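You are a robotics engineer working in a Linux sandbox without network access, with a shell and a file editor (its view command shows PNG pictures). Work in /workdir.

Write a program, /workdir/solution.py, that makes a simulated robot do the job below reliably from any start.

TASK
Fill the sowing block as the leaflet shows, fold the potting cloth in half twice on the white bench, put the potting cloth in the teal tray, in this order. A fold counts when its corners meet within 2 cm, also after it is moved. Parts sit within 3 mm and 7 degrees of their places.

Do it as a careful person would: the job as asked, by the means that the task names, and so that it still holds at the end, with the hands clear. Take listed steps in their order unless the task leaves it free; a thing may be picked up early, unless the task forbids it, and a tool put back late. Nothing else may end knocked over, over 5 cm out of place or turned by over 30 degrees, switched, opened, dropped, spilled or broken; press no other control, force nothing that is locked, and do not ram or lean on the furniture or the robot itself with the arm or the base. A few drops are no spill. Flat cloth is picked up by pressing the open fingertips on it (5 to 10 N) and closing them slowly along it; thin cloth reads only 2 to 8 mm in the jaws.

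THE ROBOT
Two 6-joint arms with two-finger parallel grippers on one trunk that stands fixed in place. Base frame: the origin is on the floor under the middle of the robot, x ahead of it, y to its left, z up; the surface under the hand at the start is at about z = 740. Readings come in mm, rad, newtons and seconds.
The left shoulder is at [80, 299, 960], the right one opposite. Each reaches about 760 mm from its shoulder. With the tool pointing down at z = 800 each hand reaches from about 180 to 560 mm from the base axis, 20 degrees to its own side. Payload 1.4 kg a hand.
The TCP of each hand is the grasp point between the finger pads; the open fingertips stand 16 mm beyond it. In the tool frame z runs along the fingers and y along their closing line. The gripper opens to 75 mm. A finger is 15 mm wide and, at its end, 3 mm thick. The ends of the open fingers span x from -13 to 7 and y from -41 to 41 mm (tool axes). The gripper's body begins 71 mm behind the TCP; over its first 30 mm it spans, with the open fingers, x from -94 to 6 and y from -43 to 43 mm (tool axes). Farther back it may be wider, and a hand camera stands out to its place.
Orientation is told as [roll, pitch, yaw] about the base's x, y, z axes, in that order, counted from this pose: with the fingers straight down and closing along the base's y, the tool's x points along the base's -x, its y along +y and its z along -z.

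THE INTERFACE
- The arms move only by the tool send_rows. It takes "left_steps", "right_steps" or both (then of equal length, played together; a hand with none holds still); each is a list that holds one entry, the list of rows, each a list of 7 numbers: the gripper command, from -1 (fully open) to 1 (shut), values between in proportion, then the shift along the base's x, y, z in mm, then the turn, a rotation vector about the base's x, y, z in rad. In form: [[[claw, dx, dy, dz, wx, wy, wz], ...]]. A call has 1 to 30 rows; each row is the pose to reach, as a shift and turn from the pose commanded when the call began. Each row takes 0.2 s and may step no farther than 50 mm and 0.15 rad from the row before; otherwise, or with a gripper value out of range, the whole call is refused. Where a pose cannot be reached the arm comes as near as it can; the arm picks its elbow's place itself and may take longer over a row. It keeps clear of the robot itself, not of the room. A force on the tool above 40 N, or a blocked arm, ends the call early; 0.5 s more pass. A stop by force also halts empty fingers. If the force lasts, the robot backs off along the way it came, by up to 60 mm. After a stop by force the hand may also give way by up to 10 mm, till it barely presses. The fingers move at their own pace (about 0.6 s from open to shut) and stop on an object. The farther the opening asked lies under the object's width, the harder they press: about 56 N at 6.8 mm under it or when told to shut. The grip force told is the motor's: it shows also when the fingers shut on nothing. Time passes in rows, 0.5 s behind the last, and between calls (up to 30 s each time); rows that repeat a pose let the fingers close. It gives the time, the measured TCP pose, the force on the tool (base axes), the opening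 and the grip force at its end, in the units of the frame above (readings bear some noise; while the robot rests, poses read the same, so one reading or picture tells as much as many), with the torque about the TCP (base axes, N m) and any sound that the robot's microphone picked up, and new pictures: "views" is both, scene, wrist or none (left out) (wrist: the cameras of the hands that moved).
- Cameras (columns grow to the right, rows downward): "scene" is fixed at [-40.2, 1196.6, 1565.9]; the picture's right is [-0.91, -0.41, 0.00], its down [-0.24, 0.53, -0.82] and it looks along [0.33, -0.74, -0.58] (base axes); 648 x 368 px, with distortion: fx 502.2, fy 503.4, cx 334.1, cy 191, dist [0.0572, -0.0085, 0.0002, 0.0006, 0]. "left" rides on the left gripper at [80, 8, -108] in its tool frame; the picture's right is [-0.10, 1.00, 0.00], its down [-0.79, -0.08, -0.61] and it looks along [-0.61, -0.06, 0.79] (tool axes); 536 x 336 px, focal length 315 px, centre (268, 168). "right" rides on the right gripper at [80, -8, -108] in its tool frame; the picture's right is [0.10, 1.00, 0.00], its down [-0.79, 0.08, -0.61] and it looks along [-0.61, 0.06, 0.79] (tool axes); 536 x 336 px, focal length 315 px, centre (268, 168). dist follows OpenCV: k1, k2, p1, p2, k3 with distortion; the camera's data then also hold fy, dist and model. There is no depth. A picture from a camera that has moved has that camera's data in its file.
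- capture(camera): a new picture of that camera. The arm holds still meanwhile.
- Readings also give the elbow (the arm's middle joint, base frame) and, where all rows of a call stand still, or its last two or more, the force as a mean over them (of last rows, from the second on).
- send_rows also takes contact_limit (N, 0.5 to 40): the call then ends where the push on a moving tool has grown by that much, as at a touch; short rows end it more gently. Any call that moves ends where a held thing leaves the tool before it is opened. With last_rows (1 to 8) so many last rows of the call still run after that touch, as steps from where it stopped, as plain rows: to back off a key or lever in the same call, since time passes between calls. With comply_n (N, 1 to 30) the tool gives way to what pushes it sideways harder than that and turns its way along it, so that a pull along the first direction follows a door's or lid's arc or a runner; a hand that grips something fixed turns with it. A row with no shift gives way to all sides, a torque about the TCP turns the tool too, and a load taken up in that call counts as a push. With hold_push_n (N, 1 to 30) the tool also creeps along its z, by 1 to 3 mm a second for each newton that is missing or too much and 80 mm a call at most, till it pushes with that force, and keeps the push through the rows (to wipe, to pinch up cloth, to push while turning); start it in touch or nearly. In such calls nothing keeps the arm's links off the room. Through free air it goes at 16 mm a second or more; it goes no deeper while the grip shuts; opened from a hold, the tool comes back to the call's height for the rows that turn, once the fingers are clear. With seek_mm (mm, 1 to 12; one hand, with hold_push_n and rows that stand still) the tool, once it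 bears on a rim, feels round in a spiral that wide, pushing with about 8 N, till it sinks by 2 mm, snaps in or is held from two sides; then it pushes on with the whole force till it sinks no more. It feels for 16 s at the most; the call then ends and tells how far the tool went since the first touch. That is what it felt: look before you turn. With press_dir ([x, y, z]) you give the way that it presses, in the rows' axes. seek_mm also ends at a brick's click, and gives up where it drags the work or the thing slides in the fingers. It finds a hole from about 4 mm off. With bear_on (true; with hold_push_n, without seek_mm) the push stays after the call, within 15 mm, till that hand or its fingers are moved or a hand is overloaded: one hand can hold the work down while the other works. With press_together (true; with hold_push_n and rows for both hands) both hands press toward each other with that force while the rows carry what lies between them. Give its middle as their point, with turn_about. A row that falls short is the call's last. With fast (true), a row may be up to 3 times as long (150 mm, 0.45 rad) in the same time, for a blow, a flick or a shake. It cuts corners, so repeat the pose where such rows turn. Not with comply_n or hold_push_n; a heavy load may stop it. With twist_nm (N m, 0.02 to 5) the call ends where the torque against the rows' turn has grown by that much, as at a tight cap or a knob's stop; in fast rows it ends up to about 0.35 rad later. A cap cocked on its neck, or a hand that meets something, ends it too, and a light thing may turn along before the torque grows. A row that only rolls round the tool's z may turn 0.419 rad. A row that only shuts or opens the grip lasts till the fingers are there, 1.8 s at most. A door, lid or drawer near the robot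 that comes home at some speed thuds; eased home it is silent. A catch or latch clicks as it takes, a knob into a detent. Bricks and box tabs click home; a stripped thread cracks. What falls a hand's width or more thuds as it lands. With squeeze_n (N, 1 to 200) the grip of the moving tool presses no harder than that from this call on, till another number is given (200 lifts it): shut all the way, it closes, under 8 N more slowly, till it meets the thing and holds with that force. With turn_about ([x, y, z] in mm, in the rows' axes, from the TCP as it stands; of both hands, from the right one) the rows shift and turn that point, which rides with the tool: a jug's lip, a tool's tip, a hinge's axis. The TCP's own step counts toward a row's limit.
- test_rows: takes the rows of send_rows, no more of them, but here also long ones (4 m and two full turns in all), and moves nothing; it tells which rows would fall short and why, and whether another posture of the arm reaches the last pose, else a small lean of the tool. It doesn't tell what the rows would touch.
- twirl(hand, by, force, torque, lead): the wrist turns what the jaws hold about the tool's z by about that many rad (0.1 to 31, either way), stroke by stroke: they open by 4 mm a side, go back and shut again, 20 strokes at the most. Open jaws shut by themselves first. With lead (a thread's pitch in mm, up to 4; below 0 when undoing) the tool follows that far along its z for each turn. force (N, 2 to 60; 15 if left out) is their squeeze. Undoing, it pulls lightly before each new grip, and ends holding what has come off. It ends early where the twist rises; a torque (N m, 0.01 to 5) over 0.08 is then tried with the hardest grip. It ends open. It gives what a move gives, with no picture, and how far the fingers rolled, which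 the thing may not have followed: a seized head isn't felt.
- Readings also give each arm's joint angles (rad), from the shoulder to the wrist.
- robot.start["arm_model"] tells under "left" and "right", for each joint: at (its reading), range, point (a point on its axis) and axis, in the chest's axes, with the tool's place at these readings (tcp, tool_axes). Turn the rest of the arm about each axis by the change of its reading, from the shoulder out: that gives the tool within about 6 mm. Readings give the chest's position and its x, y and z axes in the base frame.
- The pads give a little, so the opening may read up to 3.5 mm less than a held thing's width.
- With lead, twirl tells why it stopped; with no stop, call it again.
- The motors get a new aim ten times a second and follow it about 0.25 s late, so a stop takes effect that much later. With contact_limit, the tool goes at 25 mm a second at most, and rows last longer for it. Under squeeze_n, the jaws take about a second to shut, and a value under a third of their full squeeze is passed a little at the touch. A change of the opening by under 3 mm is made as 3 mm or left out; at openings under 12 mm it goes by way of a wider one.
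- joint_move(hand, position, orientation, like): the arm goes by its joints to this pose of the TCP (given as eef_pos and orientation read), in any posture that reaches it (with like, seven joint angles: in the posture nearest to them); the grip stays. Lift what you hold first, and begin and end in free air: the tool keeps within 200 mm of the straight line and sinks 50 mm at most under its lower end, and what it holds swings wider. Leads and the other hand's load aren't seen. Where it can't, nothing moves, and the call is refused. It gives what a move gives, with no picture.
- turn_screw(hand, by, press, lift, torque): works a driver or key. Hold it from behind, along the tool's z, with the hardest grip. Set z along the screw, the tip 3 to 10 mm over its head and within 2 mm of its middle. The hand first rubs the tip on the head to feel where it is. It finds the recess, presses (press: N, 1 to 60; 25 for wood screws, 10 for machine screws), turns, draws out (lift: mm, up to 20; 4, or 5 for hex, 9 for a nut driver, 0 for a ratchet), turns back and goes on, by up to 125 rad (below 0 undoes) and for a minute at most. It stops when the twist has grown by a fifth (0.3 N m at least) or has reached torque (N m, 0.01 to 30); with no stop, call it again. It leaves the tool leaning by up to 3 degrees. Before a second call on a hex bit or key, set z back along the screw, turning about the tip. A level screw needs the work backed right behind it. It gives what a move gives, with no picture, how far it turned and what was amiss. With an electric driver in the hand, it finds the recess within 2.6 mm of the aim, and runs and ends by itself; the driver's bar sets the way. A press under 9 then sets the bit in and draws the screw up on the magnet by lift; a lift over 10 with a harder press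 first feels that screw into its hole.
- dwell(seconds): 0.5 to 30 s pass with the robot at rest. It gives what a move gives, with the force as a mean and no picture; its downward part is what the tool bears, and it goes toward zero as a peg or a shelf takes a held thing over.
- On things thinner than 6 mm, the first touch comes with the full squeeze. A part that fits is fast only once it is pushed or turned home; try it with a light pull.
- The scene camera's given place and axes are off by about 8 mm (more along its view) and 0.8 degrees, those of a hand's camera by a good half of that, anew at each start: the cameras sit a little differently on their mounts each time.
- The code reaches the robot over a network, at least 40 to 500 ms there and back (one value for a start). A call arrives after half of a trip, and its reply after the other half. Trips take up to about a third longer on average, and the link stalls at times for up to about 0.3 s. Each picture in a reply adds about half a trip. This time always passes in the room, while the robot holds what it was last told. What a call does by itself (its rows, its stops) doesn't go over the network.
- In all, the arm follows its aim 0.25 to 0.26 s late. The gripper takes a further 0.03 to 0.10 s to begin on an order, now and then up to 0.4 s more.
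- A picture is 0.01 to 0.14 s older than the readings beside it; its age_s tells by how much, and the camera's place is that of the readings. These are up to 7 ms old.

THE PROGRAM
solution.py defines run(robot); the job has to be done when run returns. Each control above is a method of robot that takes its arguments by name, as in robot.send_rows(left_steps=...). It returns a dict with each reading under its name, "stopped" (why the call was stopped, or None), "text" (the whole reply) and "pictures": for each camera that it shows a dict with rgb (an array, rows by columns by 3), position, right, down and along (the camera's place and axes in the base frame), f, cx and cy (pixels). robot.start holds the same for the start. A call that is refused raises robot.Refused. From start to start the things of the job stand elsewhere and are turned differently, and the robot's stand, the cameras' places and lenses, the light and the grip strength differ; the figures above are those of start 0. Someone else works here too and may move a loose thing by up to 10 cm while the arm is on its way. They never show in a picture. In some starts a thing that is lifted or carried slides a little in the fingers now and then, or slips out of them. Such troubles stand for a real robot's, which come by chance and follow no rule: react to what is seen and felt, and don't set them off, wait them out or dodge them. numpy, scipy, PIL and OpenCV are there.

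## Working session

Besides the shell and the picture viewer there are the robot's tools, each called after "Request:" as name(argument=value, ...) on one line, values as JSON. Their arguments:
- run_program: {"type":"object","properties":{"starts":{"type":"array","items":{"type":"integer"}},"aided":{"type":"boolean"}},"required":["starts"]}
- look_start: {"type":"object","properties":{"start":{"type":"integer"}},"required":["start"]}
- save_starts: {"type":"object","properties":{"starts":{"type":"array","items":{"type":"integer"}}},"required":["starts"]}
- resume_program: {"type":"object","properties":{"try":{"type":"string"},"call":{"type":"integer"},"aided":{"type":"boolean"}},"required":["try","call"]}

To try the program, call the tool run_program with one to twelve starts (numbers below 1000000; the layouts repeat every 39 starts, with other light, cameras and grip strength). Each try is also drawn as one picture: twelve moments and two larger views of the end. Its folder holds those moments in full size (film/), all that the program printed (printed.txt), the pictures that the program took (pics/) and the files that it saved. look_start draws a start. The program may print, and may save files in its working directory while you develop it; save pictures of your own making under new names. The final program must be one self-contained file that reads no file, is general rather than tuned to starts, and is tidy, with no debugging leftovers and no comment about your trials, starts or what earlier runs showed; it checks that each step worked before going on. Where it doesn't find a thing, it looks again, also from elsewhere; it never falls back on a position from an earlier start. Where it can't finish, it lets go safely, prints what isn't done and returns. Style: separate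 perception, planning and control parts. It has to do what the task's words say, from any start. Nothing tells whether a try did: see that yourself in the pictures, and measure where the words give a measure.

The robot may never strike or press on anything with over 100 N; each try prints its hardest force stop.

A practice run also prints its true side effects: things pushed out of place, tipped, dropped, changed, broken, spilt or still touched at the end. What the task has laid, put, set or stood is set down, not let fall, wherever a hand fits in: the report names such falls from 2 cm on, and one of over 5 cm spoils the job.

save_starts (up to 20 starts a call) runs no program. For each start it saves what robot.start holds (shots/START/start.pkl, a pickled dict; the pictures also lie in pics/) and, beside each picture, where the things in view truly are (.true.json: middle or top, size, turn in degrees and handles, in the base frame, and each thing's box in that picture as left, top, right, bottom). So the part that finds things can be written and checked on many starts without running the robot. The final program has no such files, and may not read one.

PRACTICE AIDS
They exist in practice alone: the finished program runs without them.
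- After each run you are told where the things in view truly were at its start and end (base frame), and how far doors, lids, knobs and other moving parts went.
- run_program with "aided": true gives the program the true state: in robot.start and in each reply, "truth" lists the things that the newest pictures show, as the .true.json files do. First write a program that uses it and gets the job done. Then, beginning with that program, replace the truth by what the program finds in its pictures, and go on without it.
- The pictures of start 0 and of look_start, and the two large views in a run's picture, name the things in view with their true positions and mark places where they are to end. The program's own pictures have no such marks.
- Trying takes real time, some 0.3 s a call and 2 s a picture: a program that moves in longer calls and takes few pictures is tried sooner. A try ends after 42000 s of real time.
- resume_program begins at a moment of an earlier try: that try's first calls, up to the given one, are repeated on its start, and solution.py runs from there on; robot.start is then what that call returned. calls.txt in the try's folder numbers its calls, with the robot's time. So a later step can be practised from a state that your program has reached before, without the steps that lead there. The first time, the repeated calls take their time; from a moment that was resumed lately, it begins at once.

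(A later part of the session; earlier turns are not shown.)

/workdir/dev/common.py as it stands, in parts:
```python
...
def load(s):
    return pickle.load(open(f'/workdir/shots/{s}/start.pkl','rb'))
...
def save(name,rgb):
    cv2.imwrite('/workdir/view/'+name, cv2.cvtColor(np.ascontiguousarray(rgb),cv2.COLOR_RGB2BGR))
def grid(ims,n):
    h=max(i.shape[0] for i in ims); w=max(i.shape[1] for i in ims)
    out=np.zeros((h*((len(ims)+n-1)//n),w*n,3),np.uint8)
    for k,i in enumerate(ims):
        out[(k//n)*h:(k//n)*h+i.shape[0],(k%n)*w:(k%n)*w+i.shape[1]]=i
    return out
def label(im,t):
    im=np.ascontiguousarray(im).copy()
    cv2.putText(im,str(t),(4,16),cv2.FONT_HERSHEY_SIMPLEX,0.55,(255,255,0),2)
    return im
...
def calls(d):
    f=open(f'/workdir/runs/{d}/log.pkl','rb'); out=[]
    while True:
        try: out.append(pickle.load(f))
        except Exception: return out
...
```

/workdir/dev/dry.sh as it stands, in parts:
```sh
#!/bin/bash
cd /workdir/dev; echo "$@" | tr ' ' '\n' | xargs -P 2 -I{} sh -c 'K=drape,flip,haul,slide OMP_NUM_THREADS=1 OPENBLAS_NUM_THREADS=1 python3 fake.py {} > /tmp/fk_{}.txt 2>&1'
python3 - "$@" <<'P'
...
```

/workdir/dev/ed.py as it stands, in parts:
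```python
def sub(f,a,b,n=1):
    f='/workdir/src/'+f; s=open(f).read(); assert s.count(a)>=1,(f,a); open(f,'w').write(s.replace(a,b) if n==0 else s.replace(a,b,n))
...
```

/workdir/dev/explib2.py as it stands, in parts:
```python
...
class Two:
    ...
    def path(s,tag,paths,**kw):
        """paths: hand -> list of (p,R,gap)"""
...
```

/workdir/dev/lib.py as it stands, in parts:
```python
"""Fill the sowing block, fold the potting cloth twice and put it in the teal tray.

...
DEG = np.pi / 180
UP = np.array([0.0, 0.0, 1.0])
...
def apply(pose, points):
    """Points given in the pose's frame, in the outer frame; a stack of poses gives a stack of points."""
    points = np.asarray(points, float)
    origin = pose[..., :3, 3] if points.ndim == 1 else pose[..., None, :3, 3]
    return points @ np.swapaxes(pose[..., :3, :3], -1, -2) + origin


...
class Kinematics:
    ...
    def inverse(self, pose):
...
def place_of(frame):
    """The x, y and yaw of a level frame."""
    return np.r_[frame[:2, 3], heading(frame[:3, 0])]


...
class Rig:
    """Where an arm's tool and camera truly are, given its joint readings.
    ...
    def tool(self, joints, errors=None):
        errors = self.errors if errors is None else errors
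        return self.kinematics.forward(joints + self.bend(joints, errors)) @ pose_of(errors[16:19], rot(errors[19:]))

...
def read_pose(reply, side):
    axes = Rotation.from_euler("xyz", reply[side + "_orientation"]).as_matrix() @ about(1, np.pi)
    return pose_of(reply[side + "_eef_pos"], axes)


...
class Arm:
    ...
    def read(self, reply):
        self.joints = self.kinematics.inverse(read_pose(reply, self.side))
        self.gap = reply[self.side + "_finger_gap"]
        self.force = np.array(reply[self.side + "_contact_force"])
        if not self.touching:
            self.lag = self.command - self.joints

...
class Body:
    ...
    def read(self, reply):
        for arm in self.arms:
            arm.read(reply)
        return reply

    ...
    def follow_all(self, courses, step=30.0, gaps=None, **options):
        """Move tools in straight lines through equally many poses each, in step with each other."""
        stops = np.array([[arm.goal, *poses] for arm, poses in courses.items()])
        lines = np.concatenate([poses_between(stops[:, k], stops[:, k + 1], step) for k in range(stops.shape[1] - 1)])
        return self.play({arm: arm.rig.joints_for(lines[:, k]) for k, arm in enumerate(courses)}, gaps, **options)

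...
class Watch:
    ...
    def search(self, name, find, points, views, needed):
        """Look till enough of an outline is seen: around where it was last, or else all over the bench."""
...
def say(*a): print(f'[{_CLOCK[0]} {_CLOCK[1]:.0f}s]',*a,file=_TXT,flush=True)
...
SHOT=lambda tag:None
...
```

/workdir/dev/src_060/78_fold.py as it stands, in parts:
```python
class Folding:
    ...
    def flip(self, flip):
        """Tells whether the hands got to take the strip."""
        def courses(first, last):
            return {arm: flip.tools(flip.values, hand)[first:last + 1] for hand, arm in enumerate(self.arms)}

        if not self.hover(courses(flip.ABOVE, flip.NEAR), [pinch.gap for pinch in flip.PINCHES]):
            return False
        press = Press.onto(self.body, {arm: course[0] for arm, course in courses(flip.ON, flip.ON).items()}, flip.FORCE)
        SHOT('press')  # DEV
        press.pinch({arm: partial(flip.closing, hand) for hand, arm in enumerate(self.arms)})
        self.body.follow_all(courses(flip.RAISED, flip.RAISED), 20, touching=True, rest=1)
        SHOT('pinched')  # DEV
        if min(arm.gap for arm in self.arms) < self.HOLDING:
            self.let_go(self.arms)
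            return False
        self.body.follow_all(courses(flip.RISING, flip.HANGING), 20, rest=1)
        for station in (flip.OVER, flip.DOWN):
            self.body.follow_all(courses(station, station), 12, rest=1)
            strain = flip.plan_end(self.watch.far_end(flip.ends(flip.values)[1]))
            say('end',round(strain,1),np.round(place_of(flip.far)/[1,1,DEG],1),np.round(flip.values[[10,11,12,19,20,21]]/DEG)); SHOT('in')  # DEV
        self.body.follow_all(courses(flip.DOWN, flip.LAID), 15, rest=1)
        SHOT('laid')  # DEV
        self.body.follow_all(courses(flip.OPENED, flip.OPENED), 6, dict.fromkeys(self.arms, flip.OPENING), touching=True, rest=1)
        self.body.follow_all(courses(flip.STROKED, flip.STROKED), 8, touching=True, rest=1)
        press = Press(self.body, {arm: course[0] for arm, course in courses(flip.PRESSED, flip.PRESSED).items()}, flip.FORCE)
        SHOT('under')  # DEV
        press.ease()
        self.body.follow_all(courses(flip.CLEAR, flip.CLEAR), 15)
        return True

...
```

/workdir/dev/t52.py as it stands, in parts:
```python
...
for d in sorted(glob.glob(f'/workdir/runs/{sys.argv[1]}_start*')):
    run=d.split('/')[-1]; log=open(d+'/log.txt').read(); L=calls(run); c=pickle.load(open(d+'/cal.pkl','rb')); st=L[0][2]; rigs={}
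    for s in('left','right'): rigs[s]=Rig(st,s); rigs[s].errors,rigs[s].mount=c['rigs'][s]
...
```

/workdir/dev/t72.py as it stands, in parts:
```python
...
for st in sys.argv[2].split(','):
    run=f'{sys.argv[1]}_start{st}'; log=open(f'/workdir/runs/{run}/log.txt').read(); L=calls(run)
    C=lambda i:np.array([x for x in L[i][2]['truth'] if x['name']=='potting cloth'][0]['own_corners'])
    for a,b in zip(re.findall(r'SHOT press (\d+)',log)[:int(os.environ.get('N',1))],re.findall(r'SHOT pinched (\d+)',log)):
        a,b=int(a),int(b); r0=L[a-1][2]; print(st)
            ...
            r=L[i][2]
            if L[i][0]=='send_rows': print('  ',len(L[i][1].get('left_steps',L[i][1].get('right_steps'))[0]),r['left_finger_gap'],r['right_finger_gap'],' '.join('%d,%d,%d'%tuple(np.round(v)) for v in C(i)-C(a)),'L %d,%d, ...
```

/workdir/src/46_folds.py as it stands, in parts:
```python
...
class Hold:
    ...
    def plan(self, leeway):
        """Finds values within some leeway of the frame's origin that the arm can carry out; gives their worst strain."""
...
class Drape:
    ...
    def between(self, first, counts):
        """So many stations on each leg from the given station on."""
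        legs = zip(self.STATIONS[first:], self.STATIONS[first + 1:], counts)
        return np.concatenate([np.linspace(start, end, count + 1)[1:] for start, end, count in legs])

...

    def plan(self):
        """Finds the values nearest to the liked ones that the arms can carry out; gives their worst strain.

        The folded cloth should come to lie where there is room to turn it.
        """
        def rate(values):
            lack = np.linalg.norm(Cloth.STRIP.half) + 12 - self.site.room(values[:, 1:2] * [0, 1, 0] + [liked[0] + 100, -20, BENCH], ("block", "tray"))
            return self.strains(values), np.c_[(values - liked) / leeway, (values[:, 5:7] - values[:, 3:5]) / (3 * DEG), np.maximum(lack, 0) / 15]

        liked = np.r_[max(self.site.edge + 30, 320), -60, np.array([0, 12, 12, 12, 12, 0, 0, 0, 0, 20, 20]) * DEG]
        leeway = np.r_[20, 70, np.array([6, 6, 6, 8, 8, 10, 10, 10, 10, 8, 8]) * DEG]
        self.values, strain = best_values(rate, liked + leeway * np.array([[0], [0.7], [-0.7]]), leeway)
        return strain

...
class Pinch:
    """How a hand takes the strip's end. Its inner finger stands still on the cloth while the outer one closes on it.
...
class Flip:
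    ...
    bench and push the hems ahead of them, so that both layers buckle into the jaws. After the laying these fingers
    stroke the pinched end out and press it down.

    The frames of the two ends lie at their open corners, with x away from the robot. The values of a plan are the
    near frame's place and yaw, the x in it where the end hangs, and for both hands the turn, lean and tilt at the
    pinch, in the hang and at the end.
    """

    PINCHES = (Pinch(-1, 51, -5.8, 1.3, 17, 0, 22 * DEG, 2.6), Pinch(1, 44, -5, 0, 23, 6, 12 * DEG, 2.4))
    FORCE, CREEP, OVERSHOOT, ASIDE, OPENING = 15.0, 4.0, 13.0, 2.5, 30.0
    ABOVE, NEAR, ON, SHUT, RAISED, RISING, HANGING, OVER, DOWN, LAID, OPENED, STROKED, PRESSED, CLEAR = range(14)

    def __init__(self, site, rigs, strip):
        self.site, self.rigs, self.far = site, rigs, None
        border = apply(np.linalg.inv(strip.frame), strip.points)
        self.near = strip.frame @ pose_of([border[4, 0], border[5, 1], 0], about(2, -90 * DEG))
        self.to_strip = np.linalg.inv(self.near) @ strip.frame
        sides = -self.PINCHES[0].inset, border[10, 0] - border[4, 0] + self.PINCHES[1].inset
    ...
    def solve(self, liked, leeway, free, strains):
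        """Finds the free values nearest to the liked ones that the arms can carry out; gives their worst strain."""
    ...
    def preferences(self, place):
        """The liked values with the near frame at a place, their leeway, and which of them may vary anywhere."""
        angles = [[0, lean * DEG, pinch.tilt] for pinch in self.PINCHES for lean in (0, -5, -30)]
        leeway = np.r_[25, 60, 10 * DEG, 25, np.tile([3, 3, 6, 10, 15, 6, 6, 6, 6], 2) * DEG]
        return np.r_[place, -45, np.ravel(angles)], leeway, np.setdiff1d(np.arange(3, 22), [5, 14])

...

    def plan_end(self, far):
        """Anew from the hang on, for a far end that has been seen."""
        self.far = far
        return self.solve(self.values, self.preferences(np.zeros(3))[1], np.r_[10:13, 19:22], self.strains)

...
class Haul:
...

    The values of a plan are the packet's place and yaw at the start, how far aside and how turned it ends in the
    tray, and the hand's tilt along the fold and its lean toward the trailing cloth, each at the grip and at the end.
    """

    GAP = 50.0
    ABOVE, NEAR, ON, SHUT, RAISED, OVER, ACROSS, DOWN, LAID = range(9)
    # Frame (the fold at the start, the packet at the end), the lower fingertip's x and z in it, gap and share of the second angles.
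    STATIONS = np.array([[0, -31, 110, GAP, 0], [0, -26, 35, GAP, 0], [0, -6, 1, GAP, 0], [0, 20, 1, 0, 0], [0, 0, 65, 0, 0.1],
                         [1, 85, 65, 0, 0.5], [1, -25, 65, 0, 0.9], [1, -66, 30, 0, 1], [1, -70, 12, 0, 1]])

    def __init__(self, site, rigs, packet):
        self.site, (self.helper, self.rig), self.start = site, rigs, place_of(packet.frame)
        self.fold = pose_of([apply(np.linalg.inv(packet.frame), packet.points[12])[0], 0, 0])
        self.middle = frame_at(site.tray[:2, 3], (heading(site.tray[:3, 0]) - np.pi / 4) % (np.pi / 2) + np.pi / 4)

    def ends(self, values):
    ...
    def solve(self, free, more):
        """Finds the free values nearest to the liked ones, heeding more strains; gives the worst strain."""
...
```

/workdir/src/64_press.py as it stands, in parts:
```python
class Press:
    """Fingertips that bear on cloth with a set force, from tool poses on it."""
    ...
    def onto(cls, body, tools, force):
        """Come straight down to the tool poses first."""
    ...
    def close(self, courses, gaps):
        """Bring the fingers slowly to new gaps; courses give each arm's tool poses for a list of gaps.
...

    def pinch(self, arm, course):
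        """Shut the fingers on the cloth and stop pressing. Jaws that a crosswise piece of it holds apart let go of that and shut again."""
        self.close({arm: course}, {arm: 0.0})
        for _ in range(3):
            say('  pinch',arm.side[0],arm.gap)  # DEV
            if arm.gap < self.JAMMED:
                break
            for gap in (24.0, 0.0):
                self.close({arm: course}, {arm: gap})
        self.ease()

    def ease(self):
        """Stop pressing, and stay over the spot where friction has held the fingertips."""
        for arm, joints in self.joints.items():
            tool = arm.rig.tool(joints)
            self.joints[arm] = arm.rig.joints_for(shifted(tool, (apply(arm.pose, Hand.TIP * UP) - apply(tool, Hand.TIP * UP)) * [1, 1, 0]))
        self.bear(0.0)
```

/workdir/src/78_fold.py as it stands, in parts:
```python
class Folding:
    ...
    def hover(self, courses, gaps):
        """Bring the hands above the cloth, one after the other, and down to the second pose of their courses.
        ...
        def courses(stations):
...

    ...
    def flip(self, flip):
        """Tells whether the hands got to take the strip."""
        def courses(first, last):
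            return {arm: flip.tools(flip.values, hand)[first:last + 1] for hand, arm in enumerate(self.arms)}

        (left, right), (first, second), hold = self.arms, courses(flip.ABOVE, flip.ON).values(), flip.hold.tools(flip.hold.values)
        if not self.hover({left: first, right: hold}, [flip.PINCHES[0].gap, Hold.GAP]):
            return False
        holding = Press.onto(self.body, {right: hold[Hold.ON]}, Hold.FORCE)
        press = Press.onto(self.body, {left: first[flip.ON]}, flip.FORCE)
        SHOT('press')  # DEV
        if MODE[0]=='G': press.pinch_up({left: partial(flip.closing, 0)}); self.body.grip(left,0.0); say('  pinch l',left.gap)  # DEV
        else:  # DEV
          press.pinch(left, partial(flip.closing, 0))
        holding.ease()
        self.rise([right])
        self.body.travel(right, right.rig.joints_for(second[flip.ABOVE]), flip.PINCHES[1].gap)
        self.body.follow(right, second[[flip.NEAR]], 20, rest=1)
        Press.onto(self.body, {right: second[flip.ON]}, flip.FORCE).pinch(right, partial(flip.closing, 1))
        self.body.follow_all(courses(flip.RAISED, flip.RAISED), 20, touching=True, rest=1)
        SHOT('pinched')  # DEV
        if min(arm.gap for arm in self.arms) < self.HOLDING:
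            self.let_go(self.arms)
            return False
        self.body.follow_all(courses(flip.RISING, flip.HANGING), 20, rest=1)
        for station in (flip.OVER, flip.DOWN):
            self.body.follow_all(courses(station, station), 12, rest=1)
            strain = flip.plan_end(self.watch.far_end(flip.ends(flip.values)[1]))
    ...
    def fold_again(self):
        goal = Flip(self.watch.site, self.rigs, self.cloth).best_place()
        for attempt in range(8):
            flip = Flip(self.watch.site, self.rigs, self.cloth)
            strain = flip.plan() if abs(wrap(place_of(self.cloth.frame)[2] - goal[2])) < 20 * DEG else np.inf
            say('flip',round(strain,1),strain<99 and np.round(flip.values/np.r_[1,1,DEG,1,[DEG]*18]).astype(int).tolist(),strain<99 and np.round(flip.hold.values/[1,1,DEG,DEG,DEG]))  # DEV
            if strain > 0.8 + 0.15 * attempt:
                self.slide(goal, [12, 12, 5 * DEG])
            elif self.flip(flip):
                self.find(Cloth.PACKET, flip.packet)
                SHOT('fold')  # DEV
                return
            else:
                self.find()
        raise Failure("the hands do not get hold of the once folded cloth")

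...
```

```bash
cd /workdir/dev; cat > t74.py <<'EOF'
"""t74.py RUNS : where the left fingers stood relative to the true corners at the first flip press, and the outcome"""
from common import *; import re,sys,glob,os
os.chdir('/tmp'); sys.path.insert(0,'/workdir/dev'); from lib import *
rows=[]
for R in sys.argv[1].split(','):
  for d in sorted(glob.glob(f'/workdir/runs/{R}_start*')):
    run=d.split('/')[-1]; log=open(d+'/log.txt').read()
    if 'SHOT press' not in log or 'SHOT pinched' not in log: continue
    L=calls(run); cal=pickle.load(open(d+'/cal.pkl','rb')); rig=Rig(L[0][2],'left'); rig.errors,rig.mount=cal['rigs']['left']
    a=int(re.search(r'SHOT press (\d+)',log).group(1)); b=int(re.search(r'SHOT pinched (\d+)',log).group(1))
    def C(i):
        while True:
            t=[x for x in L[i][2].get('truth',[]) if x['name']=='potting cloth']
            if t: return np.array(t[0]['own_corners'])
            i-=1
    r=L[a-1][2]; T=rig.tool(rig.kinematics.inverse(read_pose(r,'left'))); g=r['left_finger_gap']; c=C(a); e=C(b)
    u=(c[1]-c[0])*[1,1,0]; u/=np.linalg.norm(u); v=np.cross(UP,u); A=np.array([u,v,UP])
    tips=apply(T,np.array([[0,s*g/2,16] for s in(1,-1)])); tips=tips[np.argsort(tips@u)]
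    o,i0,i3=A@(tips[0]-c[0]),A@(tips[1]-c[0]),A@(tips[1]-c[3]); D=A@((e[1]-e[2])-(c[1]-c[2])); z=(e[0]-e[3])
    pin=re.findall(r'pinch (?:l |\[)([\d.]+)',log[log.index('SHOT press'):log.index('SHOT pinched')])
    rows.append((i3[0],f'{run:13s} out {o[0]:5.1f} in0 {i0[0]:4.1f},{i0[1]:5.1f} in3 {i3[0]:4.1f},{i3[1]:5.1f} dz {tips[1][2]-tips[0][2]:4.1f} z03 {(c[0]-c[3])[2]:3.0f}| D {D[0]:3.0f},{D[1]:3.0f} z {z[2]:3.0f} {" ".join(pin)}'))
for k,t in sorted(rows): print(t)
EOF
python3 t74.py 057,058,060,061,063,065
```

```text
057_start12   out  -6.6 in0 39.2,-16.3 in3 30.9,-12.9 dz  1.4 z03  -2| D -292,-49 z   1 
057_start211  out  -3.3 in0 39.8,-14.8 in3 31.6,-11.2 dz  1.6 z03  -2| D -293,-39 z   1 
063_start211  out -11.1 in0 40.8,-17.0 in3 32.1,-14.9 dz  1.6 z03  -2| D   0,  0 z -30 11.8
057_start13   out  -5.7 in0 38.2,-16.9 in3 33.2,-12.9 dz  0.8 z03  -2| D -297, 22 z   1 
063_start13   out  -9.0 in0 40.5,-13.5 in3 33.3,-11.1 dz  1.0 z03  -2| D  -1, -0 z -21 11.7
057_start55   out  -4.0 in0 38.9,-13.1 in3 33.3, -8.8 dz  1.8 z03  -2| D -289,-62 z   1 
060_start2    out  -9.5 in0 40.3,-15.7 in3 33.4,-10.7 dz  1.2 z03  -2| D  -1,  1 z -31 10.4 3.1
057_start250  out  -5.0 in0 37.9,-10.4 in3 33.4, -3.7 dz  1.7 z03  -2| D -293,-46 z   1 
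057_start11   out  -3.3 in0 39.9,-15.6 in3 33.6,-12.0 dz  2.0 z03  -2| D -293,-27 z   1 
065_start13   out  -8.9 in0 41.7,-14.7 in3 33.8,-12.6 dz  1.0 z03  -9| D  14,-11 z -34 6.2
065_start55   out  -7.6 in0 43.5,-14.7 in3 34.4,-10.7 dz  1.4 z03  -2| D   3,  2 z -30 4.2
058_start94   out  -3.2 in0 44.5,-15.3 in3 34.5,-11.0 dz  1.5 z03  -2| D  -1,  1 z -30 3.8
061_start16   out  -5.8 in0 43.8,-15.4 in3 34.5,-10.3 dz  1.4 z03  -2| D  -0,  1 z -30 3.8 3.8
060_start211  out  -7.2 in0 42.5,-16.5 in3 34.9,-13.6 dz  1.6 z03  -2| D   4, -2 z -32 6.2 6.2
057_start16   out  -2.8 in0 41.2,-14.0 in3 35.0, -9.3 dz  1.6 z03  -2| D -290,-37 z   1 
065_start16   out  -8.0 in0 41.9,-14.7 in3 35.3,-10.6 dz  1.5 z03  -2| D   1,  1 z -29 10.0 9.7 8.9
060_start13   out -11.1 in0 41.0,-15.1 in3 35.4, -9.7 dz  1.1 z03  -2| D   0,  0 z  -6 7.7 4.1
065_start23   out  -8.9 in0 40.8,-15.0 in3 35.4,-11.5 dz  1.5 z03  -2| D   1,  0 z  -4 7.6 6.8 6.5
060_start250  out  -7.9 in0 43.3,-18.0 in3 35.5,-14.3 dz  1.8 z03  -3| D   3, -2 z  -9 9.7 8.1 7.6
061_start2    out  -8.5 in0 40.8,-15.4 in3 35.7, -9.5 dz  1.1 z03  -2| D  -0,  2 z  -4 4.4
057_start133  out  -1.7 in0 41.2,-15.7 in3 35.7, -9.2 dz  1.8 z03  -2| D -291,-50 z   1 
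058_start13   out  -8.9 in0 40.2,-14.0 in3 35.7, -8.4 dz  1.0 z03  -2| D   0,  0 z  -2 4.8 4.8 4.8
065_start11   out  -5.5 in0 44.1,-15.9 in3 35.8,-12.6 dz  1.2 z03  -2| D   2,  0 z -30 3.1
065_start133  out  -8.0 in0 41.5,-14.6 in3 35.9,-11.5 dz  1.3 z03  -2| D   4,  2 z  -5 6.2
063_start16   out  -8.7 in0 42.6,-14.9 in3 35.9,-12.2 dz  2.0 z03  -2| D  -0,  1 z -28 12.4
060_start55   out  -6.2 in0 43.6,-13.7 in3 35.9,-11.1 dz  1.4 z03  -2| D   3, -4 z -34 3.0
063_start2    out  -7.9 in0 41.5,-16.0 in3 36.2,-12.4 dz  1.3 z03  -2| D  -1,  1 z  -5 5.7
061_start172  out  -6.1 in0 43.7,-15.2 in3 36.2,-12.1 dz  1.5 z03  -6| D   2, -3 z -33 9.9 9.9 9.9
063_start55   out  -7.9 in0 43.2,-15.5 in3 36.3,-11.8 dz  1.4 z03  -2| D  -0,  1 z -21 13.5
065_start211  out  -7.2 in0 42.4,-17.0 in3 36.3,-12.2 dz  1.7 z03  -3| D   2,  2 z  -3 7.1 6.7 4.5
063_start133  out  -6.7 in0 43.3,-14.4 in3 36.5,-10.6 dz  1.7 z03  -2| D   2,  1 z -17 12.0
065_start94   out  -8.2 in0 42.7,-16.4 in3 36.5,-11.3 dz  1.1 z03  -3| D  15,-18 z  -7 7.0 5.8
058_start11   out  -5.4 in0 43.0,-15.0 in3 36.6,-10.5 dz  1.1 z03  -2| D   2,  1 z -14 10.1 10.4 10.1
061_start55   out  -7.5 in0 43.4,-11.2 in3 36.7,-13.0 dz  1.4 z03  -1| D  23,-25 z -34 3.2
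063_start23   out  -8.1 in0 43.0,-13.9 in3 36.7,-11.5 dz  1.5 z03  -2| D   1, -1 z  -6 12.2
061_start11   out  -8.6 in0 42.3,-15.4 in3 36.9,-10.9 dz  1.3 z03  -2| D  -0,  1 z  -2 4.7
063_start250  out  -5.8 in0 45.3,-14.5 in3 36.9,-13.2 dz  1.4 z03  -3| D   1,  0 z -30 3.7
065_start172  out  -7.6 in0 43.6,-15.7 in3 36.9,-13.1 dz  1.5 z03  -7| D   6, -2 z -32 3.0
057_start94   out  -2.4 in0 44.6,-13.5 in3 37.2, -8.9 dz  1.8 z03  -2| D -292,-46 z   1 
057_start172  out  -2.6 in0 44.5,-15.3 in3 37.2,-11.7 dz  2.0 z03  -2| D -291,-43 z   1 
061_start13   out  -8.5 in0 42.7,-14.0 in3 37.3, -9.5 dz  1.0 z03  -6| D  17,-14 z  -7 4.2
065_start12   out  -6.0 in0 43.7,-14.0 in3 37.4,-10.6 dz  1.2 z03  -2| D   1,  2 z  -4 8.5 9.0 9.8
063_start172  out  -6.9 in0 44.3,-16.4 in3 37.4,-12.9 dz  1.6 z03  -2| D   1,  0 z -18 13.7
060_start11   out  -7.5 in0 42.7,-16.0 in3 37.5,-10.1 dz  1.2 z03  -2| D  -0,  1 z  -3 5.2 5.2 5.2
065_start250  out  -5.8 in0 45.5,-16.0 in3 37.7,-12.5 dz  1.6 z03  -2| D  17,-10 z -32 10.3 10.6 9.9
063_start94   out  -5.5 in0 44.4,-15.0 in3 37.8,-12.0 dz  1.6 z03  -3| D  21,-18 z  -6 5.1
061_start250  out  -7.6 in0 43.7,-15.3 in3 38.0, -9.9 dz  1.6 z03  -2| D  -0,  1 z  -7 6.9 3.9
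063_start11   out  -7.9 in0 43.6,-15.6 in3 38.0,-12.5 dz  1.2 z03  -5| D   8,-12 z  -8 6.5
058_start36   out  -3.0 in0 44.1,-18.0 in3 38.0,-13.1 dz  1.7 z03  -2| D  -1, -0 z -15 7.2 7.8 7.8
060_start16   out  -7.9 in0 43.0,-15.5 in3 38.1, -9.7 dz  1.9 z03  -2| D  -1, -0 z  -5 8.9 8.4 4.3
060_start172  out  -7.3 in0 44.0,-16.6 in3 38.1,-11.4 dz  1.6 z03  -2| D  14,-14 z  -6 6.8 6.1 6.1
061_start133  out  -7.2 in0 44.2,-15.2 in3 38.3,-11.3 dz  1.6 z03  -2| D   1,  1 z  -4 8.0 4.0
061_start94   out  -5.7 in0 44.2,-15.2 in3 38.4,-11.1 dz  1.5 z03  -2| D  16,-14 z  -6 3.8
058_start55   out  -2.9 in0 45.9,-15.3 in3 38.5,-12.1 dz  1.7 z03  -2| D  22,-17 z -34 3.0
060_start12   out  -6.1 in0 45.0,-13.5 in3 38.7,-10.0 dz  1.4 z03  -2| D   3, -3 z  -5 5.7
061_start12   out  -6.7 in0 44.3,-12.9 in3 38.8, -9.7 dz  1.4 z03  -2| D   5, -4 z  -5 5.9
060_start133  out  -6.1 in0 45.1,-17.0 in3 38.8,-12.3 dz  1.4 z03  -5| D   3, -4 z -10 8.2 9.8 7.8
061_start211  out  -6.9 in0 44.3,-16.2 in3 38.8,-11.5 dz  1.5 z03  -5| D  15,-16 z  -5 5.9
060_start23   out  -8.0 in0 43.4,-15.1 in3 38.9, -9.5 dz  1.4 z03  -2| D   2, -1 z  -2 6.5 4.7 4.7
058_start12   out  -3.3 in0 45.2,-14.6 in3 39.1, -9.8 dz  1.6 z03  -2| D   0, -1 z -14 7.2 6.0 5.9
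063_start12   out  -6.9 in0 44.5,-12.4 in3 39.2, -8.8 dz  1.3 z03  -6| D  16,-20 z  -8 5.9
058_start133  out  -3.1 in0 45.1,-15.8 in3 39.3,-10.2 dz  1.6 z03  -2| D   1,  1 z  -3 7.5 6.5 4.8
058_start14   out  -2.3 in0 45.3,-16.0 in3 39.3,-11.0 dz  1.5 z03  -3| D  -0,  1 z  -4 6.5 4.8
058_start16   out  -4.6 in0 43.9,-14.7 in3 39.5, -9.6 dz  1.6 z03  -2| D   1,  0 z  -4 5.4
061_start23   out   8.3 in0 59.8,  0.3 in3 41.4,-13.5 dz  1.0 z03  -1| D  14,-13 z -18 2.9 2.5 2.5
060_start94   out  11.9 in0 63.0,  3.2 in3 42.7,-15.2 dz  0.9 z03   0| D   6, -6 z -16 2.9
065_start2    out  25.5 in0 74.9,-13.6 in3 53.9,-13.1 dz  0.5 z03   0| D   6, -2 z  -5 2.9
```

```bash
cd /workdir; for r in 056 057 058; do echo RUN $r; for d in runs/${r}_start*; do echo -n "${d#*start}: "; grep -h "RESULT {\|pinch \|RESULT P" $d/log.txt | sed 's/^\[[^]]*\] *//' | cut -c1-130 | tail -n 6 | tr '\n' ';' | cut -c1-330; echo; done; done; grep -n "SHOT" runs/057_start12/log.txt | cut -c1-150
```

```text
RUN 056
11: RESULT {'G': 50, 'side': 21, 'd': 3.3};RESULT P fold 23 at 468 -112 5 | 60,-79 63,-79 76,-79 54,-76;

12: RESULT {'G': 46, 'over': -7, 'd': 2.5};RESULT P fold 25 at 416 -121 9 | 74,-85 54,-79 78,-83 65,-84;

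13: RESULT {'F': 16, 'd': 2.2};RESULT P fold 23 at 442 -112 -5 | 74,-80 57,-77 78,-78 57,-83;

133: RESULT {'short': -15, 'pat': (-2, -2)};

16: RESULT {};RESULT P fold 61 at 428 -110 13 | 69,-86 19,-66 73,-83 61,-83;

172: RESULT {'side': 21};RESULT P fold 217 at 405 -99 3 | 83,-84 -111,12 72,-83 75,-82;

211: RESULT {'G': 44, 'd': 2, 'side': 14};

250: RESULT {'short': -15, 'pat': (0, 0), 'FP': 22};RESULT P fold 225 at 431 -111 10 | 67,-86 -125,13 79,-83 56,-83;

55: RESULT {'G': 44};RESULT P fold 46 at 413 -106 5 | 71,-81 35,-67 76,-85 59,-81;

94: RESULT {'G': 50};RESULT P fold 34 at 405 -127 -2 | 79,-77 51,-78 74,-83 67,-78;

RUN 057
11: RESULT {'F1': 3, 'd': 2, 'F': 20};RESULT P fold 14 at 427 -107 -1 | 76,86 73,84 76,86 77,79;

12: RESULT {'d': 2, 'F': 22, 'G': 47, 'side': 20};RESULT P fold 16 at 427 -93 0 | 70,84 75,80 79,81 75,77;

13: RESULT {'side': 20};RESULT P fold 20 at 437 -104 3 | 63,87 72,83 76,84 76,75;

133: RESULT {'F1': 4, 'd': 1.8, 'F': 18};RESULT P fold 21 at 414 -102 0 | 62,91 74,84 78,85 77,79;

16: RESULT {};RESULT P fold 26 at 411 -107 0 | 59,90 75,81 79,82 75,80;

172: RESULT {'F1': 4, 'd': 1.8, 'F': 18, 'G': 47};RESULT P fold 19 at 423 -103 0 | 71,86 79,78 82,80 77,79;

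211: RESULT {'d': 1, 'F': 12};RESULT P fold 15 at 422 -105 0 | 74,86 77,82 82,82 80,80;

250: RESULT {'d': 2.2, 'F': 22};RESULT P fold 25 at 411 -87 -1 | 62,87 70,81 71,88 72,70;

55: RESULT {'G': 42};RESULT P fold 14 at 415 -96 -4 | 72,86 74,81 77,84 79,77;

94: RESULT {'G': 47};RESULT P fold 15 at 421 -105 -1 | 69,87 75,79 79,81 74,80;

RUN 058
11: pinch [10.1, 4.4];pinch [10.4, 4.2];pinch [10.1, 4.2];RESULT P fold 15 at 414 -46 -3 | 73,85 66,85 69,86 77,81;RESULT P slid 15 at 517 -207 108 | 78,85 72,84 75,86 82,79;RESULT P slid 16 at 516 -208 106 | 78,85 72,84 76,84 83,79;

12: pinch [7.2, 9.9];pinch [6.0, 8.7];pinch [5.9, 8.3];RESULT P fold 26 at 436 -40 -25 | 74,81 61,84 65,85 75,66;RESULT P slid 25 at 522 -169 117 | 72,82 61,85 65,86 74,67;RESULT P tray 23 at 636 -407 87 | 67,94 67,93 71,92 70,74;

13: pinch [2.3, 2.3];pinch [4.8, 9.8];pinch [4.8, 10.3];pinch [4.8, 9.9];RESULT P fold 23 at 429 -60 3 | 75,86 64,87 66,88 80,76;RESULT P slid 23 at 524 -120 117 | 75,86 65,88 68,89 80,76;

133: pinch [2.2, 2.2];pinch [7.5, 4.5];pinch [6.5, 4.5];pinch [4.8, 4.5];RESULT P fold 16 at 351 -123 -14 | 76,86 67,85 70,86 77,81;RESULT P slid 15 at 514 -207 86 | 77,86 69,84 72,85 78,80;

14: RESULT P slid 16 at 387 -181 102 | 75,89 71,82 73,83 80,79;RESULT P slid 16 at 387 -181 103 | 75,89 72,81 75,83 80,78;RESULT P slid 16 at 388 -179 104 | 74,89 71,82 74,83 79,79;RESULT P slid 16 at 389 -180 104 | 75,90 72,82 74,84 80,79;RESULT P slid 16 at 388 -180 104 | 77,88 73,82 75,83 82,78;RESULT P slid 16 at 389 -179 103 | 

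16: RESULT {};pinch [2.2, 2.2];pinch [5.4, 4.1];RESULT P fold 17 at 349 -132 -12 | 74,87 66,84 68,86 77,80;RESULT P slid 16 at 507 -207 85 | 75,85 68,83 69,85 78,80;

36: pinch [7.2, 5.1];pinch [7.8, 5.1];pinch [7.8, 5.1];RESULT P fold 19 at 360 -117 -3 | 68,87 75,84 79,85 82,78;RESULT P slid 20 at 311 -190 91 | 67,84 75,80 79,80 81,74;RESULT P tray 24 at 346 -427 97 | 62,83 79,83 79,83 75,71;

55: RESULT {};pinch [2.0, 2.2];pinch [3.0, 3.5];RESULT P fold 27 at 331 -134 -1 | 67,68 76,68 62,89 83,78;RESULT P slid 26 at 505 -209 86 | 69,68 78,63 64,85 81,85;RESULT P tray 38 at 491 -465 87 | 58,84 85,59 69,82 80,87;

7: RESULT {};pinch [2.2, 2.2];

94: RESULT {};pinch [2.2, 2.2];pinch [3.8, 4.5];RESULT P fold 15 at 352 -143 -6 | 75,86 67,86 71,86 79,82;RESULT P slid 15 at 517 -204 86 | 76,85 69,85 73,85 81,81;

4:[40 66s] SHOT start 40 341,47,2 373,-275,1 714,-247,1 682,75,1 top 3 g 75.0 0.0
16:[64 103s] SHOT pinched 62 359,49,2 393,-274,1 693,-247,1 653,74,1 top 32 g 2.1 2.2
17:[70 112s] SHOT hang 68 515,97,41 529,-226,38 534,-231,39 541,88,50 top 211 g 2.1 2.2
18:[75 118s] SHOT laid 73 465,88,1 461,-236,1 462,-241,3 463,80,3 top 26 g 2.2 2.2
20:[89 141s] SHOT fold 89 466,88,1 461,-236,1 462,-241,3 463,80,3 top 17 g 25.2 0.0
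30:[114 180s] SHOT slid 114 369,-11,1 692,-34,1 698,-34,3 377,-14,3 top 17 g 25.2 0.0
40:[131 206s] SHOT press 129 369,-10,1 692,-34,1 697,-34,3 377,-14,3 top 17 g 45.9 39.6
41:[136 210s] SHOT beak 134 383,-12,1 687,-31,1 694,-31,3 382,-16,17 top 22 g 28.9 22.4
44:[145 220s] SHOT pinched 143 409,-15,17 688,-28,1 692,-27,3 404,-23,47 top 47 g 3.1 4.9
46:[150 224s] SHOT hang 148 281,-7,125 501,-15,1 505,-13,3 280,-14,154 top 154 g 3.1 4.9
49:[155 232s] SHOT in 153 431,-15,61 501,-15,1 505,-13,3 438,-19,91 top 91 g 3.0 4.9
50:[160 235s] SHOT laid 158 464,-18,14 500,-15,1 504,-13,3 475,-20,43 top 43 g 3.0 4.9
52:[165 238s] SHOT over 163 455,-11,18 502,-14,1 505,-12,3 472,-18,35 top 35 g 30.6 30.0
53:[170 241s] SHOT push 168 498,-10,8 502,-14,1 505,-12,3 502,-16,8 top 34 g 30.6 30.0
54:[175 244s] SHOT under 173 496,-8,4 500,-13,0 504,-11,1 500,-14,2 top 34 g 30.6 29.8
55:[181 249s] SHOT gripped 179 498,-10,16 503,-14,1 507,-13,3 503,-17,8 top 34 g 30.6 30.0
58:[193 269s] SHOT fold 193 498,-10,16 503,-14,1 507,-13,3 503,-17,8 top 34 g 30.6 0.0
```

```bash
cd /workdir/dev; sed -n '/^class Cloth/,/^class /p' ../src/10_things.py | head -40; sed -n '/^class Outline/,/^class /p' ../src/10_things.py | head -40; cat > t75.py <<'EOF'
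"""t75.py RUN starts tag k : zoomed crops of the cloth in the last k right pictures before a shot (last such tag)"""
from common import *; import re,sys
ims=[]; k=int(sys.argv[4])
for st in sys.argv[2].split(','):
    run=f'{sys.argv[1]}_start{st}'; log=open(f'/workdir/runs/{run}/log.txt').read(); L=calls(run)
    m=[m for m in re.finditer(r'SHOT (\S+) (\d+) (.*) top',log) if m.group(1)==sys.argv[3]][-1]; n=int(m.group(2))
    mid=np.array([x for x in L[n][2]['truth'] if x['name']=='potting cloth'][0]['centre'])
    for p in [x[2]['pictures']['right'] for x in L[:n] if 'right' in x[2].get('pictures',{})][-k:]:
        d=mid-p['position']; z=d@p['along']; u,v=p['cx']+p['f']*(d@p['right'])/z,p['cy']+p['f']*(d@p['down'])/z; s=p['f']*135/z
        M=np.array([[-s/200,0,u+s],[0,-s/200,v+s*.75]]); im=cv2.warpAffine(p['rgb'],M,(400,300),flags=cv2.WARP_INVERSE_MAP|cv2.INTER_CUBIC).astype(float)
        ims.append(label((im*170/np.percentile(im,80)).clip(0,255).astype(np.uint8),st))
save('a.png',grid(ims,max(k,3)))
EOF
python3 t75.py 065 12,55,133 fold 3
```

```text
class Cloth:
    """The potting cloth with its wavy hem: open, folded once and folded twice. The last fold lies at -x of its frame."""

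    TOP = BENCH + 1
    OPEN = Outline([171, 162], [[1, 0, 7, 2, 1], [-5, -12, -8, -7, 0], [1, -10, -6, -6, 2], [-1, -1, 8, 5, 5]])
    STRIP = Outline([84, 162], height=20)
    PACKET = Outline([81, 85], height=30)
    END = Outline([30, 84], sides=(0, 1, 3))


class Tray:
class Outline:
    """A level rectangle by half its size, with five stations on each side from +x round to -y.

    Bulges move the stations outward, and height is how far the border may stand up.
    """

    def __init__(self, half, bulges=0.0, sides=(0, 1, 2, 3), height=0.0):
        self.half, self.height = np.array(half, float), height
        self.normals = np.repeat(about(2, np.array(sides) * np.pi / 2)[..., 0], 5, 0)
        along = np.cross(UP, self.normals) * np.tile([-0.9, -0.45, 0, 0.45, 0.9], len(sides))[:, None]
        self.points = (self.normals + along) * np.r_[half, 0] + self.normals * np.reshape(bulges, (-1, 1))


class Cloth:
```

View /workdir/view/a.png

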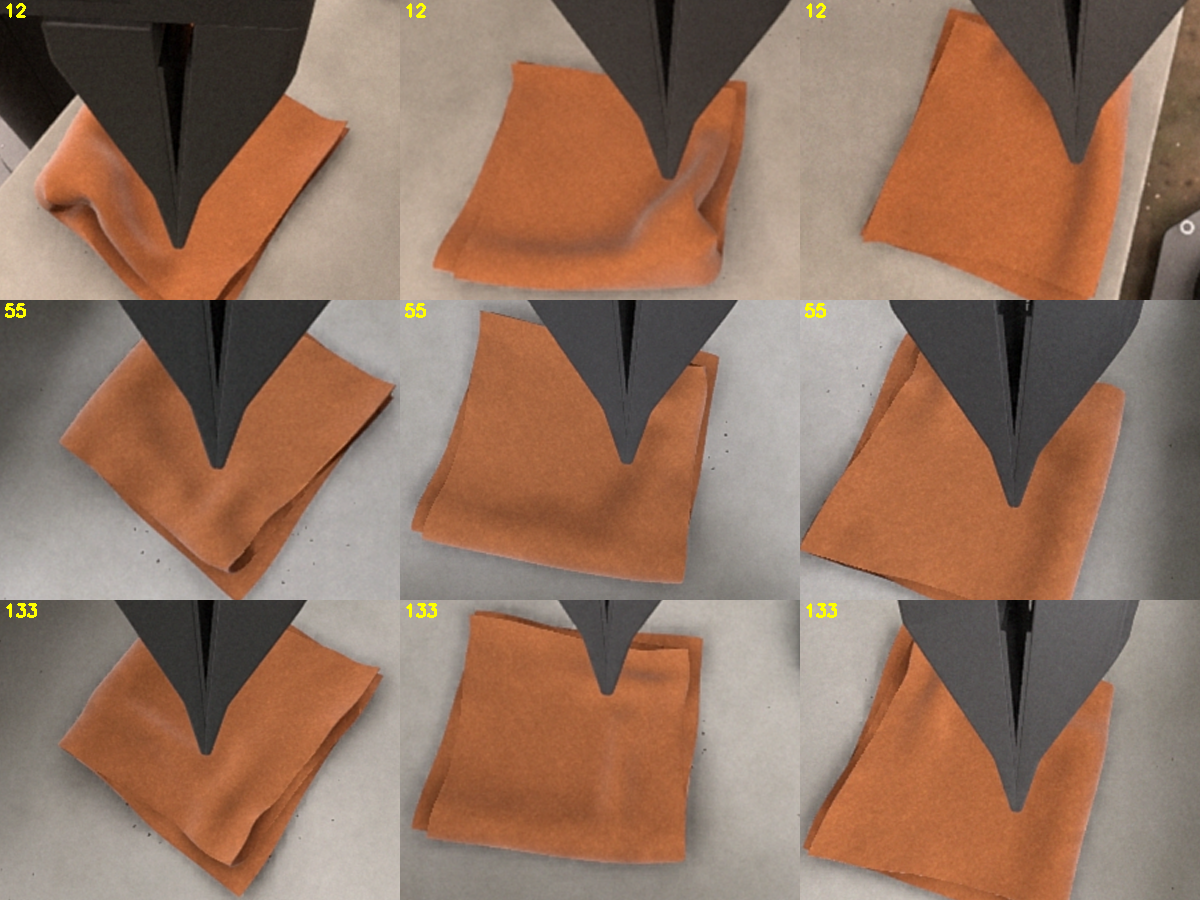

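```bash
cd /workdir/dev; cat > t76.py <<'EOF'
"""t76.py RUNS : haul grip relative to the true corners, and the outcome"""
from common import *; import re,sys,glob,os
os.chdir('/tmp'); sys.path.insert(0,'/workdir/dev'); from lib import *
rows=[]
for R in sys.argv[1].split(','):
  for d in sorted(glob.glob(f'/workdir/runs/{R}_start*')):
    run=d.split('/')[-1]; log=open(d+'/log.txt').read()
    if 'SHOT gripped' not in log or 'SHOT tray' not in log: continue
    L=calls(run); cal=pickle.load(open(d+'/cal.pkl','rb')); rig=Rig(L[0][2],'right'); rig.errors,rig.mount=cal['rigs']['right']
    b=int(re.findall(r'SHOT gripped (\d+)',log)[-1]); t=int(re.findall(r'SHOT tray (\d+)',log)[-1])
    a=[i for i in range(b) if abs(L[i][2].get('right_finger_gap',0)-50)<3][-1]
    def C(i):
        while True:
            t=[x for x in L[i][2].get('truth',[]) if x['name']=='potting cloth']
            if t: return np.array(t[0]['own_corners']),t[0]['top_z']-740
            i-=1
    def tips(i):
        r=L[i][2]; T=rig.tool(rig.kinematics.inverse(read_pose(r,'right'))); P=apply(T,np.array([[0,s*r['right_finger_gap']/2,16] for s in(1,-1)])); return P[np.argsort(P[:,2])],T
    (c,top),(e,_),(f,_)=C(a),C(b),C(t); P,T=tips(a); u=(P[1]-P[0])*[1,1,0]; u/=np.linalg.norm(u); A=np.array([u,np.cross(UP,u),UP]); Q,T2=tips(a+2)
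    n=lambda v:'%4.0f,%3.0f,%2.0f'%tuple(A@v); g=L[a+2][2]['right_finger_gap']
    rows.append((g,f'{run:13s} low-c1 {n(P[0]-c[1])} up-c0 {n(P[1]-c[0])} top {top:2.0f} shut-c1 {n(Q.mean(0)-e[1])} c1move {n(e[1]-c[1])} D0 {n(e[0]-e[1]-c[0]+c[1])} g {g} tilt {np.degrees(np.arcsin(T[2,0])):3.0f}'))
for k,t in sorted(rows): print(t)
EOF
python3 t76.py 058,059,060,065
```

```text
065_start133  low-c1 -167,-80, 5 up-c0 -121,-84,18 top 19 shut-c1 -142,-83, 7 c1move   -0,  1, 0 D0    6,  2,-3 g 0.0 tilt -13
060_start23   low-c1 -157,-85, 8 up-c0 -123,-86,27 top 40 shut-c1 -134,-87,11 c1move    2, -0, 0 D0   -1,  2, 0 g 2.5 tilt -24
065_start55   low-c1 -165,-84, 5 up-c0 -121,-76,14 top 24 shut-c1 -136,-86,14 c1move   -0,  1, 0 D0    4,  8,-7 g 2.5 tilt -10
060_start11   low-c1 -164,-82, 6 up-c0 -127,-89,28 top 20 shut-c1 -139,-85, 9 c1move    0,  1, 0 D0   -0, -1, 0 g 2.6 tilt -14
065_start11   low-c1 -166,-82, 5 up-c0 -123,-82,23 top 36 shut-c1 -137,-84,12 c1move   -1,  1, 0 D0    1,  2,-1 g 2.6 tilt -12
060_start16   low-c1 -164,-81, 4 up-c0 -126,-77,22 top 31 shut-c1 -137,-87, 9 c1move   -0,  1, 0 D0   -1,  1, 1 g 2.7 tilt -11
059_start2    low-c1 -150,-84, 5 up-c0 -116,-86,18 top 22 shut-c1 -130,-87, 8 c1move    4, -0, 0 D0    0,  0, 0 g 2.9 tilt -19
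065_start211  low-c1 -163,-79, 4 up-c0 -120,-88,22 top 21 shut-c1 -136,-80, 8 c1move   -0,  1, 0 D0    1,  1, 1 g 2.9 tilt -10
065_start94   low-c1 -165,-61, 5 up-c0 -106,-91,20 top 23 shut-c1 -138,-64,10 c1move    1,  1, 0 D0   -7,  4, 2 g 2.9 tilt -13
059_start12   low-c1 -156,-86,10 up-c0 -123,-87,34 top 25 shut-c1 -134,-87,12 c1move    3,  1, 0 D0    0,  1, 0 g 3.0 tilt -22
059_start55   low-c1 -148,-82, 5 up-c0  -94,-69,23 top 49 shut-c1 -122,-85,12 c1move    2, -0, 0 D0   -2,  2,-1 g 3.0 tilt -11
060_start94   low-c1 -131,-76, 8 up-c0  -13, 62,29 top 46 shut-c1 -112,-76,10 c1move    5, -1, 0 D0   -5,  2, 0 g 3.2 tilt  -6
065_start16   low-c1 -160,-80, 4 up-c0 -120,-91,25 top 27 shut-c1 -131,-82,12 c1move    0,  0, 0 D0   -2,  0, 5 g 3.2 tilt  -9
060_start211  low-c1 -169,-79, 3 up-c0 -128,-86,22 top 27 shut-c1 -143,-80, 7 c1move    0,  0, 0 D0    0,  0, 0 g 3.4 tilt -11
065_start250  low-c1 -163,-74, 5 up-c0 -106,-86,18 top 29 shut-c1 -137,-77, 9 c1move    0,  0, 0 D0  -10, -0, 6 g 3.5 tilt -11
060_start12   low-c1 -161,-84, 7 up-c0 -122,-92,27 top 24 shut-c1 -134,-87,14 c1move   -1,  0, 0 D0   -3,  1, 0 g 3.6 tilt -21
065_start23   low-c1 -161,-83, 7 up-c0 -123,-94,28 top 34 shut-c1 -137,-83, 9 c1move    1,  1, 0 D0    0,  0, 2 g 3.6 tilt -22
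059_start13   low-c1 -151,-73, 5 up-c0  -70,-84,23 top 46 shut-c1 -124,-78,14 c1move    2, -0, 0 D0   -6,  1,-6 g 3.8 tilt -17
059_start16   low-c1 -151,-84, 3 up-c0 -113,-82,15 top 22 shut-c1 -127,-88, 9 c1move    2,  0, 0 D0    0,  0, 0 g 3.8 tilt -10
060_start172  low-c1 -161,-74, 4 up-c0 -106,-93,24 top 25 shut-c1 -135,-75, 8 c1move   -1, -1, 0 D0   -5,  2, 1 g 3.8 tilt  -9
065_start12   low-c1 -155,-86, 6 up-c0 -116,-86,19 top 29 shut-c1 -129,-89,13 c1move    0,  0, 0 D0    2,  5,-4 g 3.8 tilt -21
058_start55   low-c1 -165,-63, 5 up-c0 -116,-68,24 top 35 shut-c1 -139,-67, 9 c1move    1,  1, 0 D0   -8,  7, 0 g 4.0 tilt  -9
059_start23   low-c1 -158,-86, 6 up-c0 -128,-89,27 top 23 shut-c1 -133,-88, 8 c1move    0,  0, 0 D0   -0,  1, 0 g 4.0 tilt -23
060_start55   low-c1 -164,-76, 4 up-c0 -126,-80,26 top 24 shut-c1 -139,-78, 7 c1move    0,  0, 0 D0   -0,  1, 0 g 4.0 tilt -10
065_start13   low-c1 -166,-71, 6 up-c0 -114,-93,26 top 35 shut-c1 -140,-76,10 c1move    0,  2, 1 D0   -6,  1, 3 g 4.0 tilt -17
060_start13   low-c1 -157,-86, 5 up-c0 -123,-88,25 top 41 shut-c1 -131,-90,12 c1move    1,  0, 0 D0   -0,  1, 0 g 4.1 tilt -17
058_start12   low-c1 -149,-86, 8 up-c0 -120,-84,19 top 24 shut-c1 -125,-88,12 c1move    1,  0, 0 D0   -2,  0, 0 g 4.5 tilt -25
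058_start36   low-c1 -165,-79, 4 up-c0 -117,-84,18 top 38 shut-c1 -140,-79, 8 c1move    3, -0, 0 D0   -2, -1, 0 g 4.5 tilt -10
065_start172  low-c1 -164,-75, 4 up-c0 -117,-89,27 top 27 shut-c1 -137,-76, 8 c1move    0,  0, 0 D0   -7,  4, 8 g 4.6 tilt  -7
059_start6    low-c1 -151,-67, 3 up-c0  -74,-78,21 top 32 shut-c1 -125,-71, 4 c1move   -0,  1, 0 D0   -2, -1,-4 g 7.3 tilt   0
060_start250  low-c1 -161,-77, 5 up-c0 -118,-86,21 top 29 shut-c1 -135,-79, 9 c1move    1,  2, 0 D0  -31, 12,-2 g 7.6 tilt -10
059_start211  low-c1 -153,-85, 6 up-c0 -136,-95,38 top 31 shut-c1 -124,-86, 8 c1move   -1,  1, 0 D0   -1, -0, 0 g 8.1 tilt -10
060_start2    low-c1 -159,-86, 5 up-c0 -121,-90,25 top 26 shut-c1 -132,-88, 7 c1move   -1,  0, 0 D0  -39,  8, 2 g 8.3 tilt -15
065_start2    low-c1 -122,-78, 5 up-c0   16, 17,15 top 39 shut-c1  -95,-82, 9 c1move    0,  1, 0 D0   -1, -1,-1 g 8.3 tilt -14
060_start133  low-c1 -167,-73, 5 up-c0 -122,-85,21 top 28 shut-c1 -142,-77,10 c1move    1,  0, 0 D0   -1,  2,-1 g 8.5 tilt -10
059_start172  low-c1 -155,-85, 4 up-c0 -116,-83,26 top 29 shut-c1 -129,-86, 6 c1move    0,  0, 0 D0   -1, -0, 0 g 8.7 tilt  -5
```

```bash
cd /workdir/dev; cat ed.py; cp -r ../src src_065; python3 - <<'EOF'
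from ed import *
between('78_fold.py','        (left, right), (first, second), hold =','        self.body.follow_all(courses(flip.RAISED, flip.RAISED), 20','''        if not self.hover(courses(flip.ABOVE, flip.NEAR), [pinch.gap for pinch in flip.PINCHES]):
            return False
        press = Press.onto(self.body, {arm: course[0] for arm, course in courses(flip.ON, flip.ON).items()}, flip.FORCE)
        SHOT('press')  # DEV
        press.pinch({arm: partial(flip.closing, hand) for hand, arm in enumerate(self.arms)})
''')
sub('78_fold.py',",strain<99 and np.round(flip.hold.values/[1,1,DEG,DEG,DEG]))",")")
between('64_press.py','    def pinch(self, arm, course):','    def ease(self):','''    def pinch(self, courses):
        """Shut the fingers on the cloth and stop pressing. Jaws that a crosswise piece of it holds apart let go of that and shut again."""
        self.close(courses, dict.fromkeys(courses, 0.0))
        for _ in range(3):
            jammed = [arm for arm in courses if arm.gap > self.JAMMED]
            say('  pinch',[a.gap for a in courses])  # DEV
            if not jammed:
                break
            for gap in (24.0, 0.0):
                self.close(courses, dict.fromkeys(jammed, gap))
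        self.ease()

''')
between('46_folds.py','''    def plan(self):
        """For the strip as it lies''','    def plan_end','''    def plan(self):
        """For the strip as it lies."""
        return self.solve(*self.preferences(place_of(self.near)), self.strains)

''')
sub('46_folds.py','Pinch(-1, 51, -5.8,','Pinch(-1, 47.5, -5.8,')
sub('46_folds.py','15.0, 4.0, 13.0, 2.5, 30.0','15.0, 4.0, 15.0, -0.5, 30.0')
sub('46_folds.py','[0, -6, 1, GAP, 0], [0, 20, 1, 0, 0]','[0, -6, -1, GAP, 0], [0, 20, -1, 0, 0]')
EOF
sed -n '/def flip(self/,/RISING/p' ../src/78_fold.py; ./build.sh cw.py v1.py
```

```text
def sub(f,a,b,n=1):
    f='/workdir/src/'+f; s=open(f).read(); assert s.count(a)>=1,(f,a); open(f,'w').write(s.replace(a,b) if n==0 else s.replace(a,b,n))
def between(f,a,b,new):
    """replace from the start of a up to (not including) b; b None = end"""
    f='/workdir/src/'+f; s=open(f).read(); i=s.index(a); j=len(s) if b is None else s.index(b,i+1); open(f,'w').write(s[:i]+new+s[j:])
    def flip(self, flip):
        """Tells whether the hands got to take the strip."""
        def courses(first, last):
            return {arm: flip.tools(flip.values, hand)[first:last + 1] for hand, arm in enumerate(self.arms)}

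        if not self.hover(courses(flip.ABOVE, flip.NEAR), [pinch.gap for pinch in flip.PINCHES]):
            return False
        press = Press.onto(self.body, {arm: course[0] for arm, course in courses(flip.ON, flip.ON).items()}, flip.FORCE)
        SHOT('press')  # DEV
        press.pinch({arm: partial(flip.closing, hand) for hand, arm in enumerate(self.arms)})
        self.body.follow_all(courses(flip.RAISED, flip.RAISED), 20, touching=True, rest=1)
        SHOT('pinched')  # DEV
        if min(arm.gap for arm in self.arms) < self.HOLDING:
            self.let_go(self.arms)
            return False
        self.body.follow_all(courses(flip.RISING, flip.HANGING), 20, rest=1)
```

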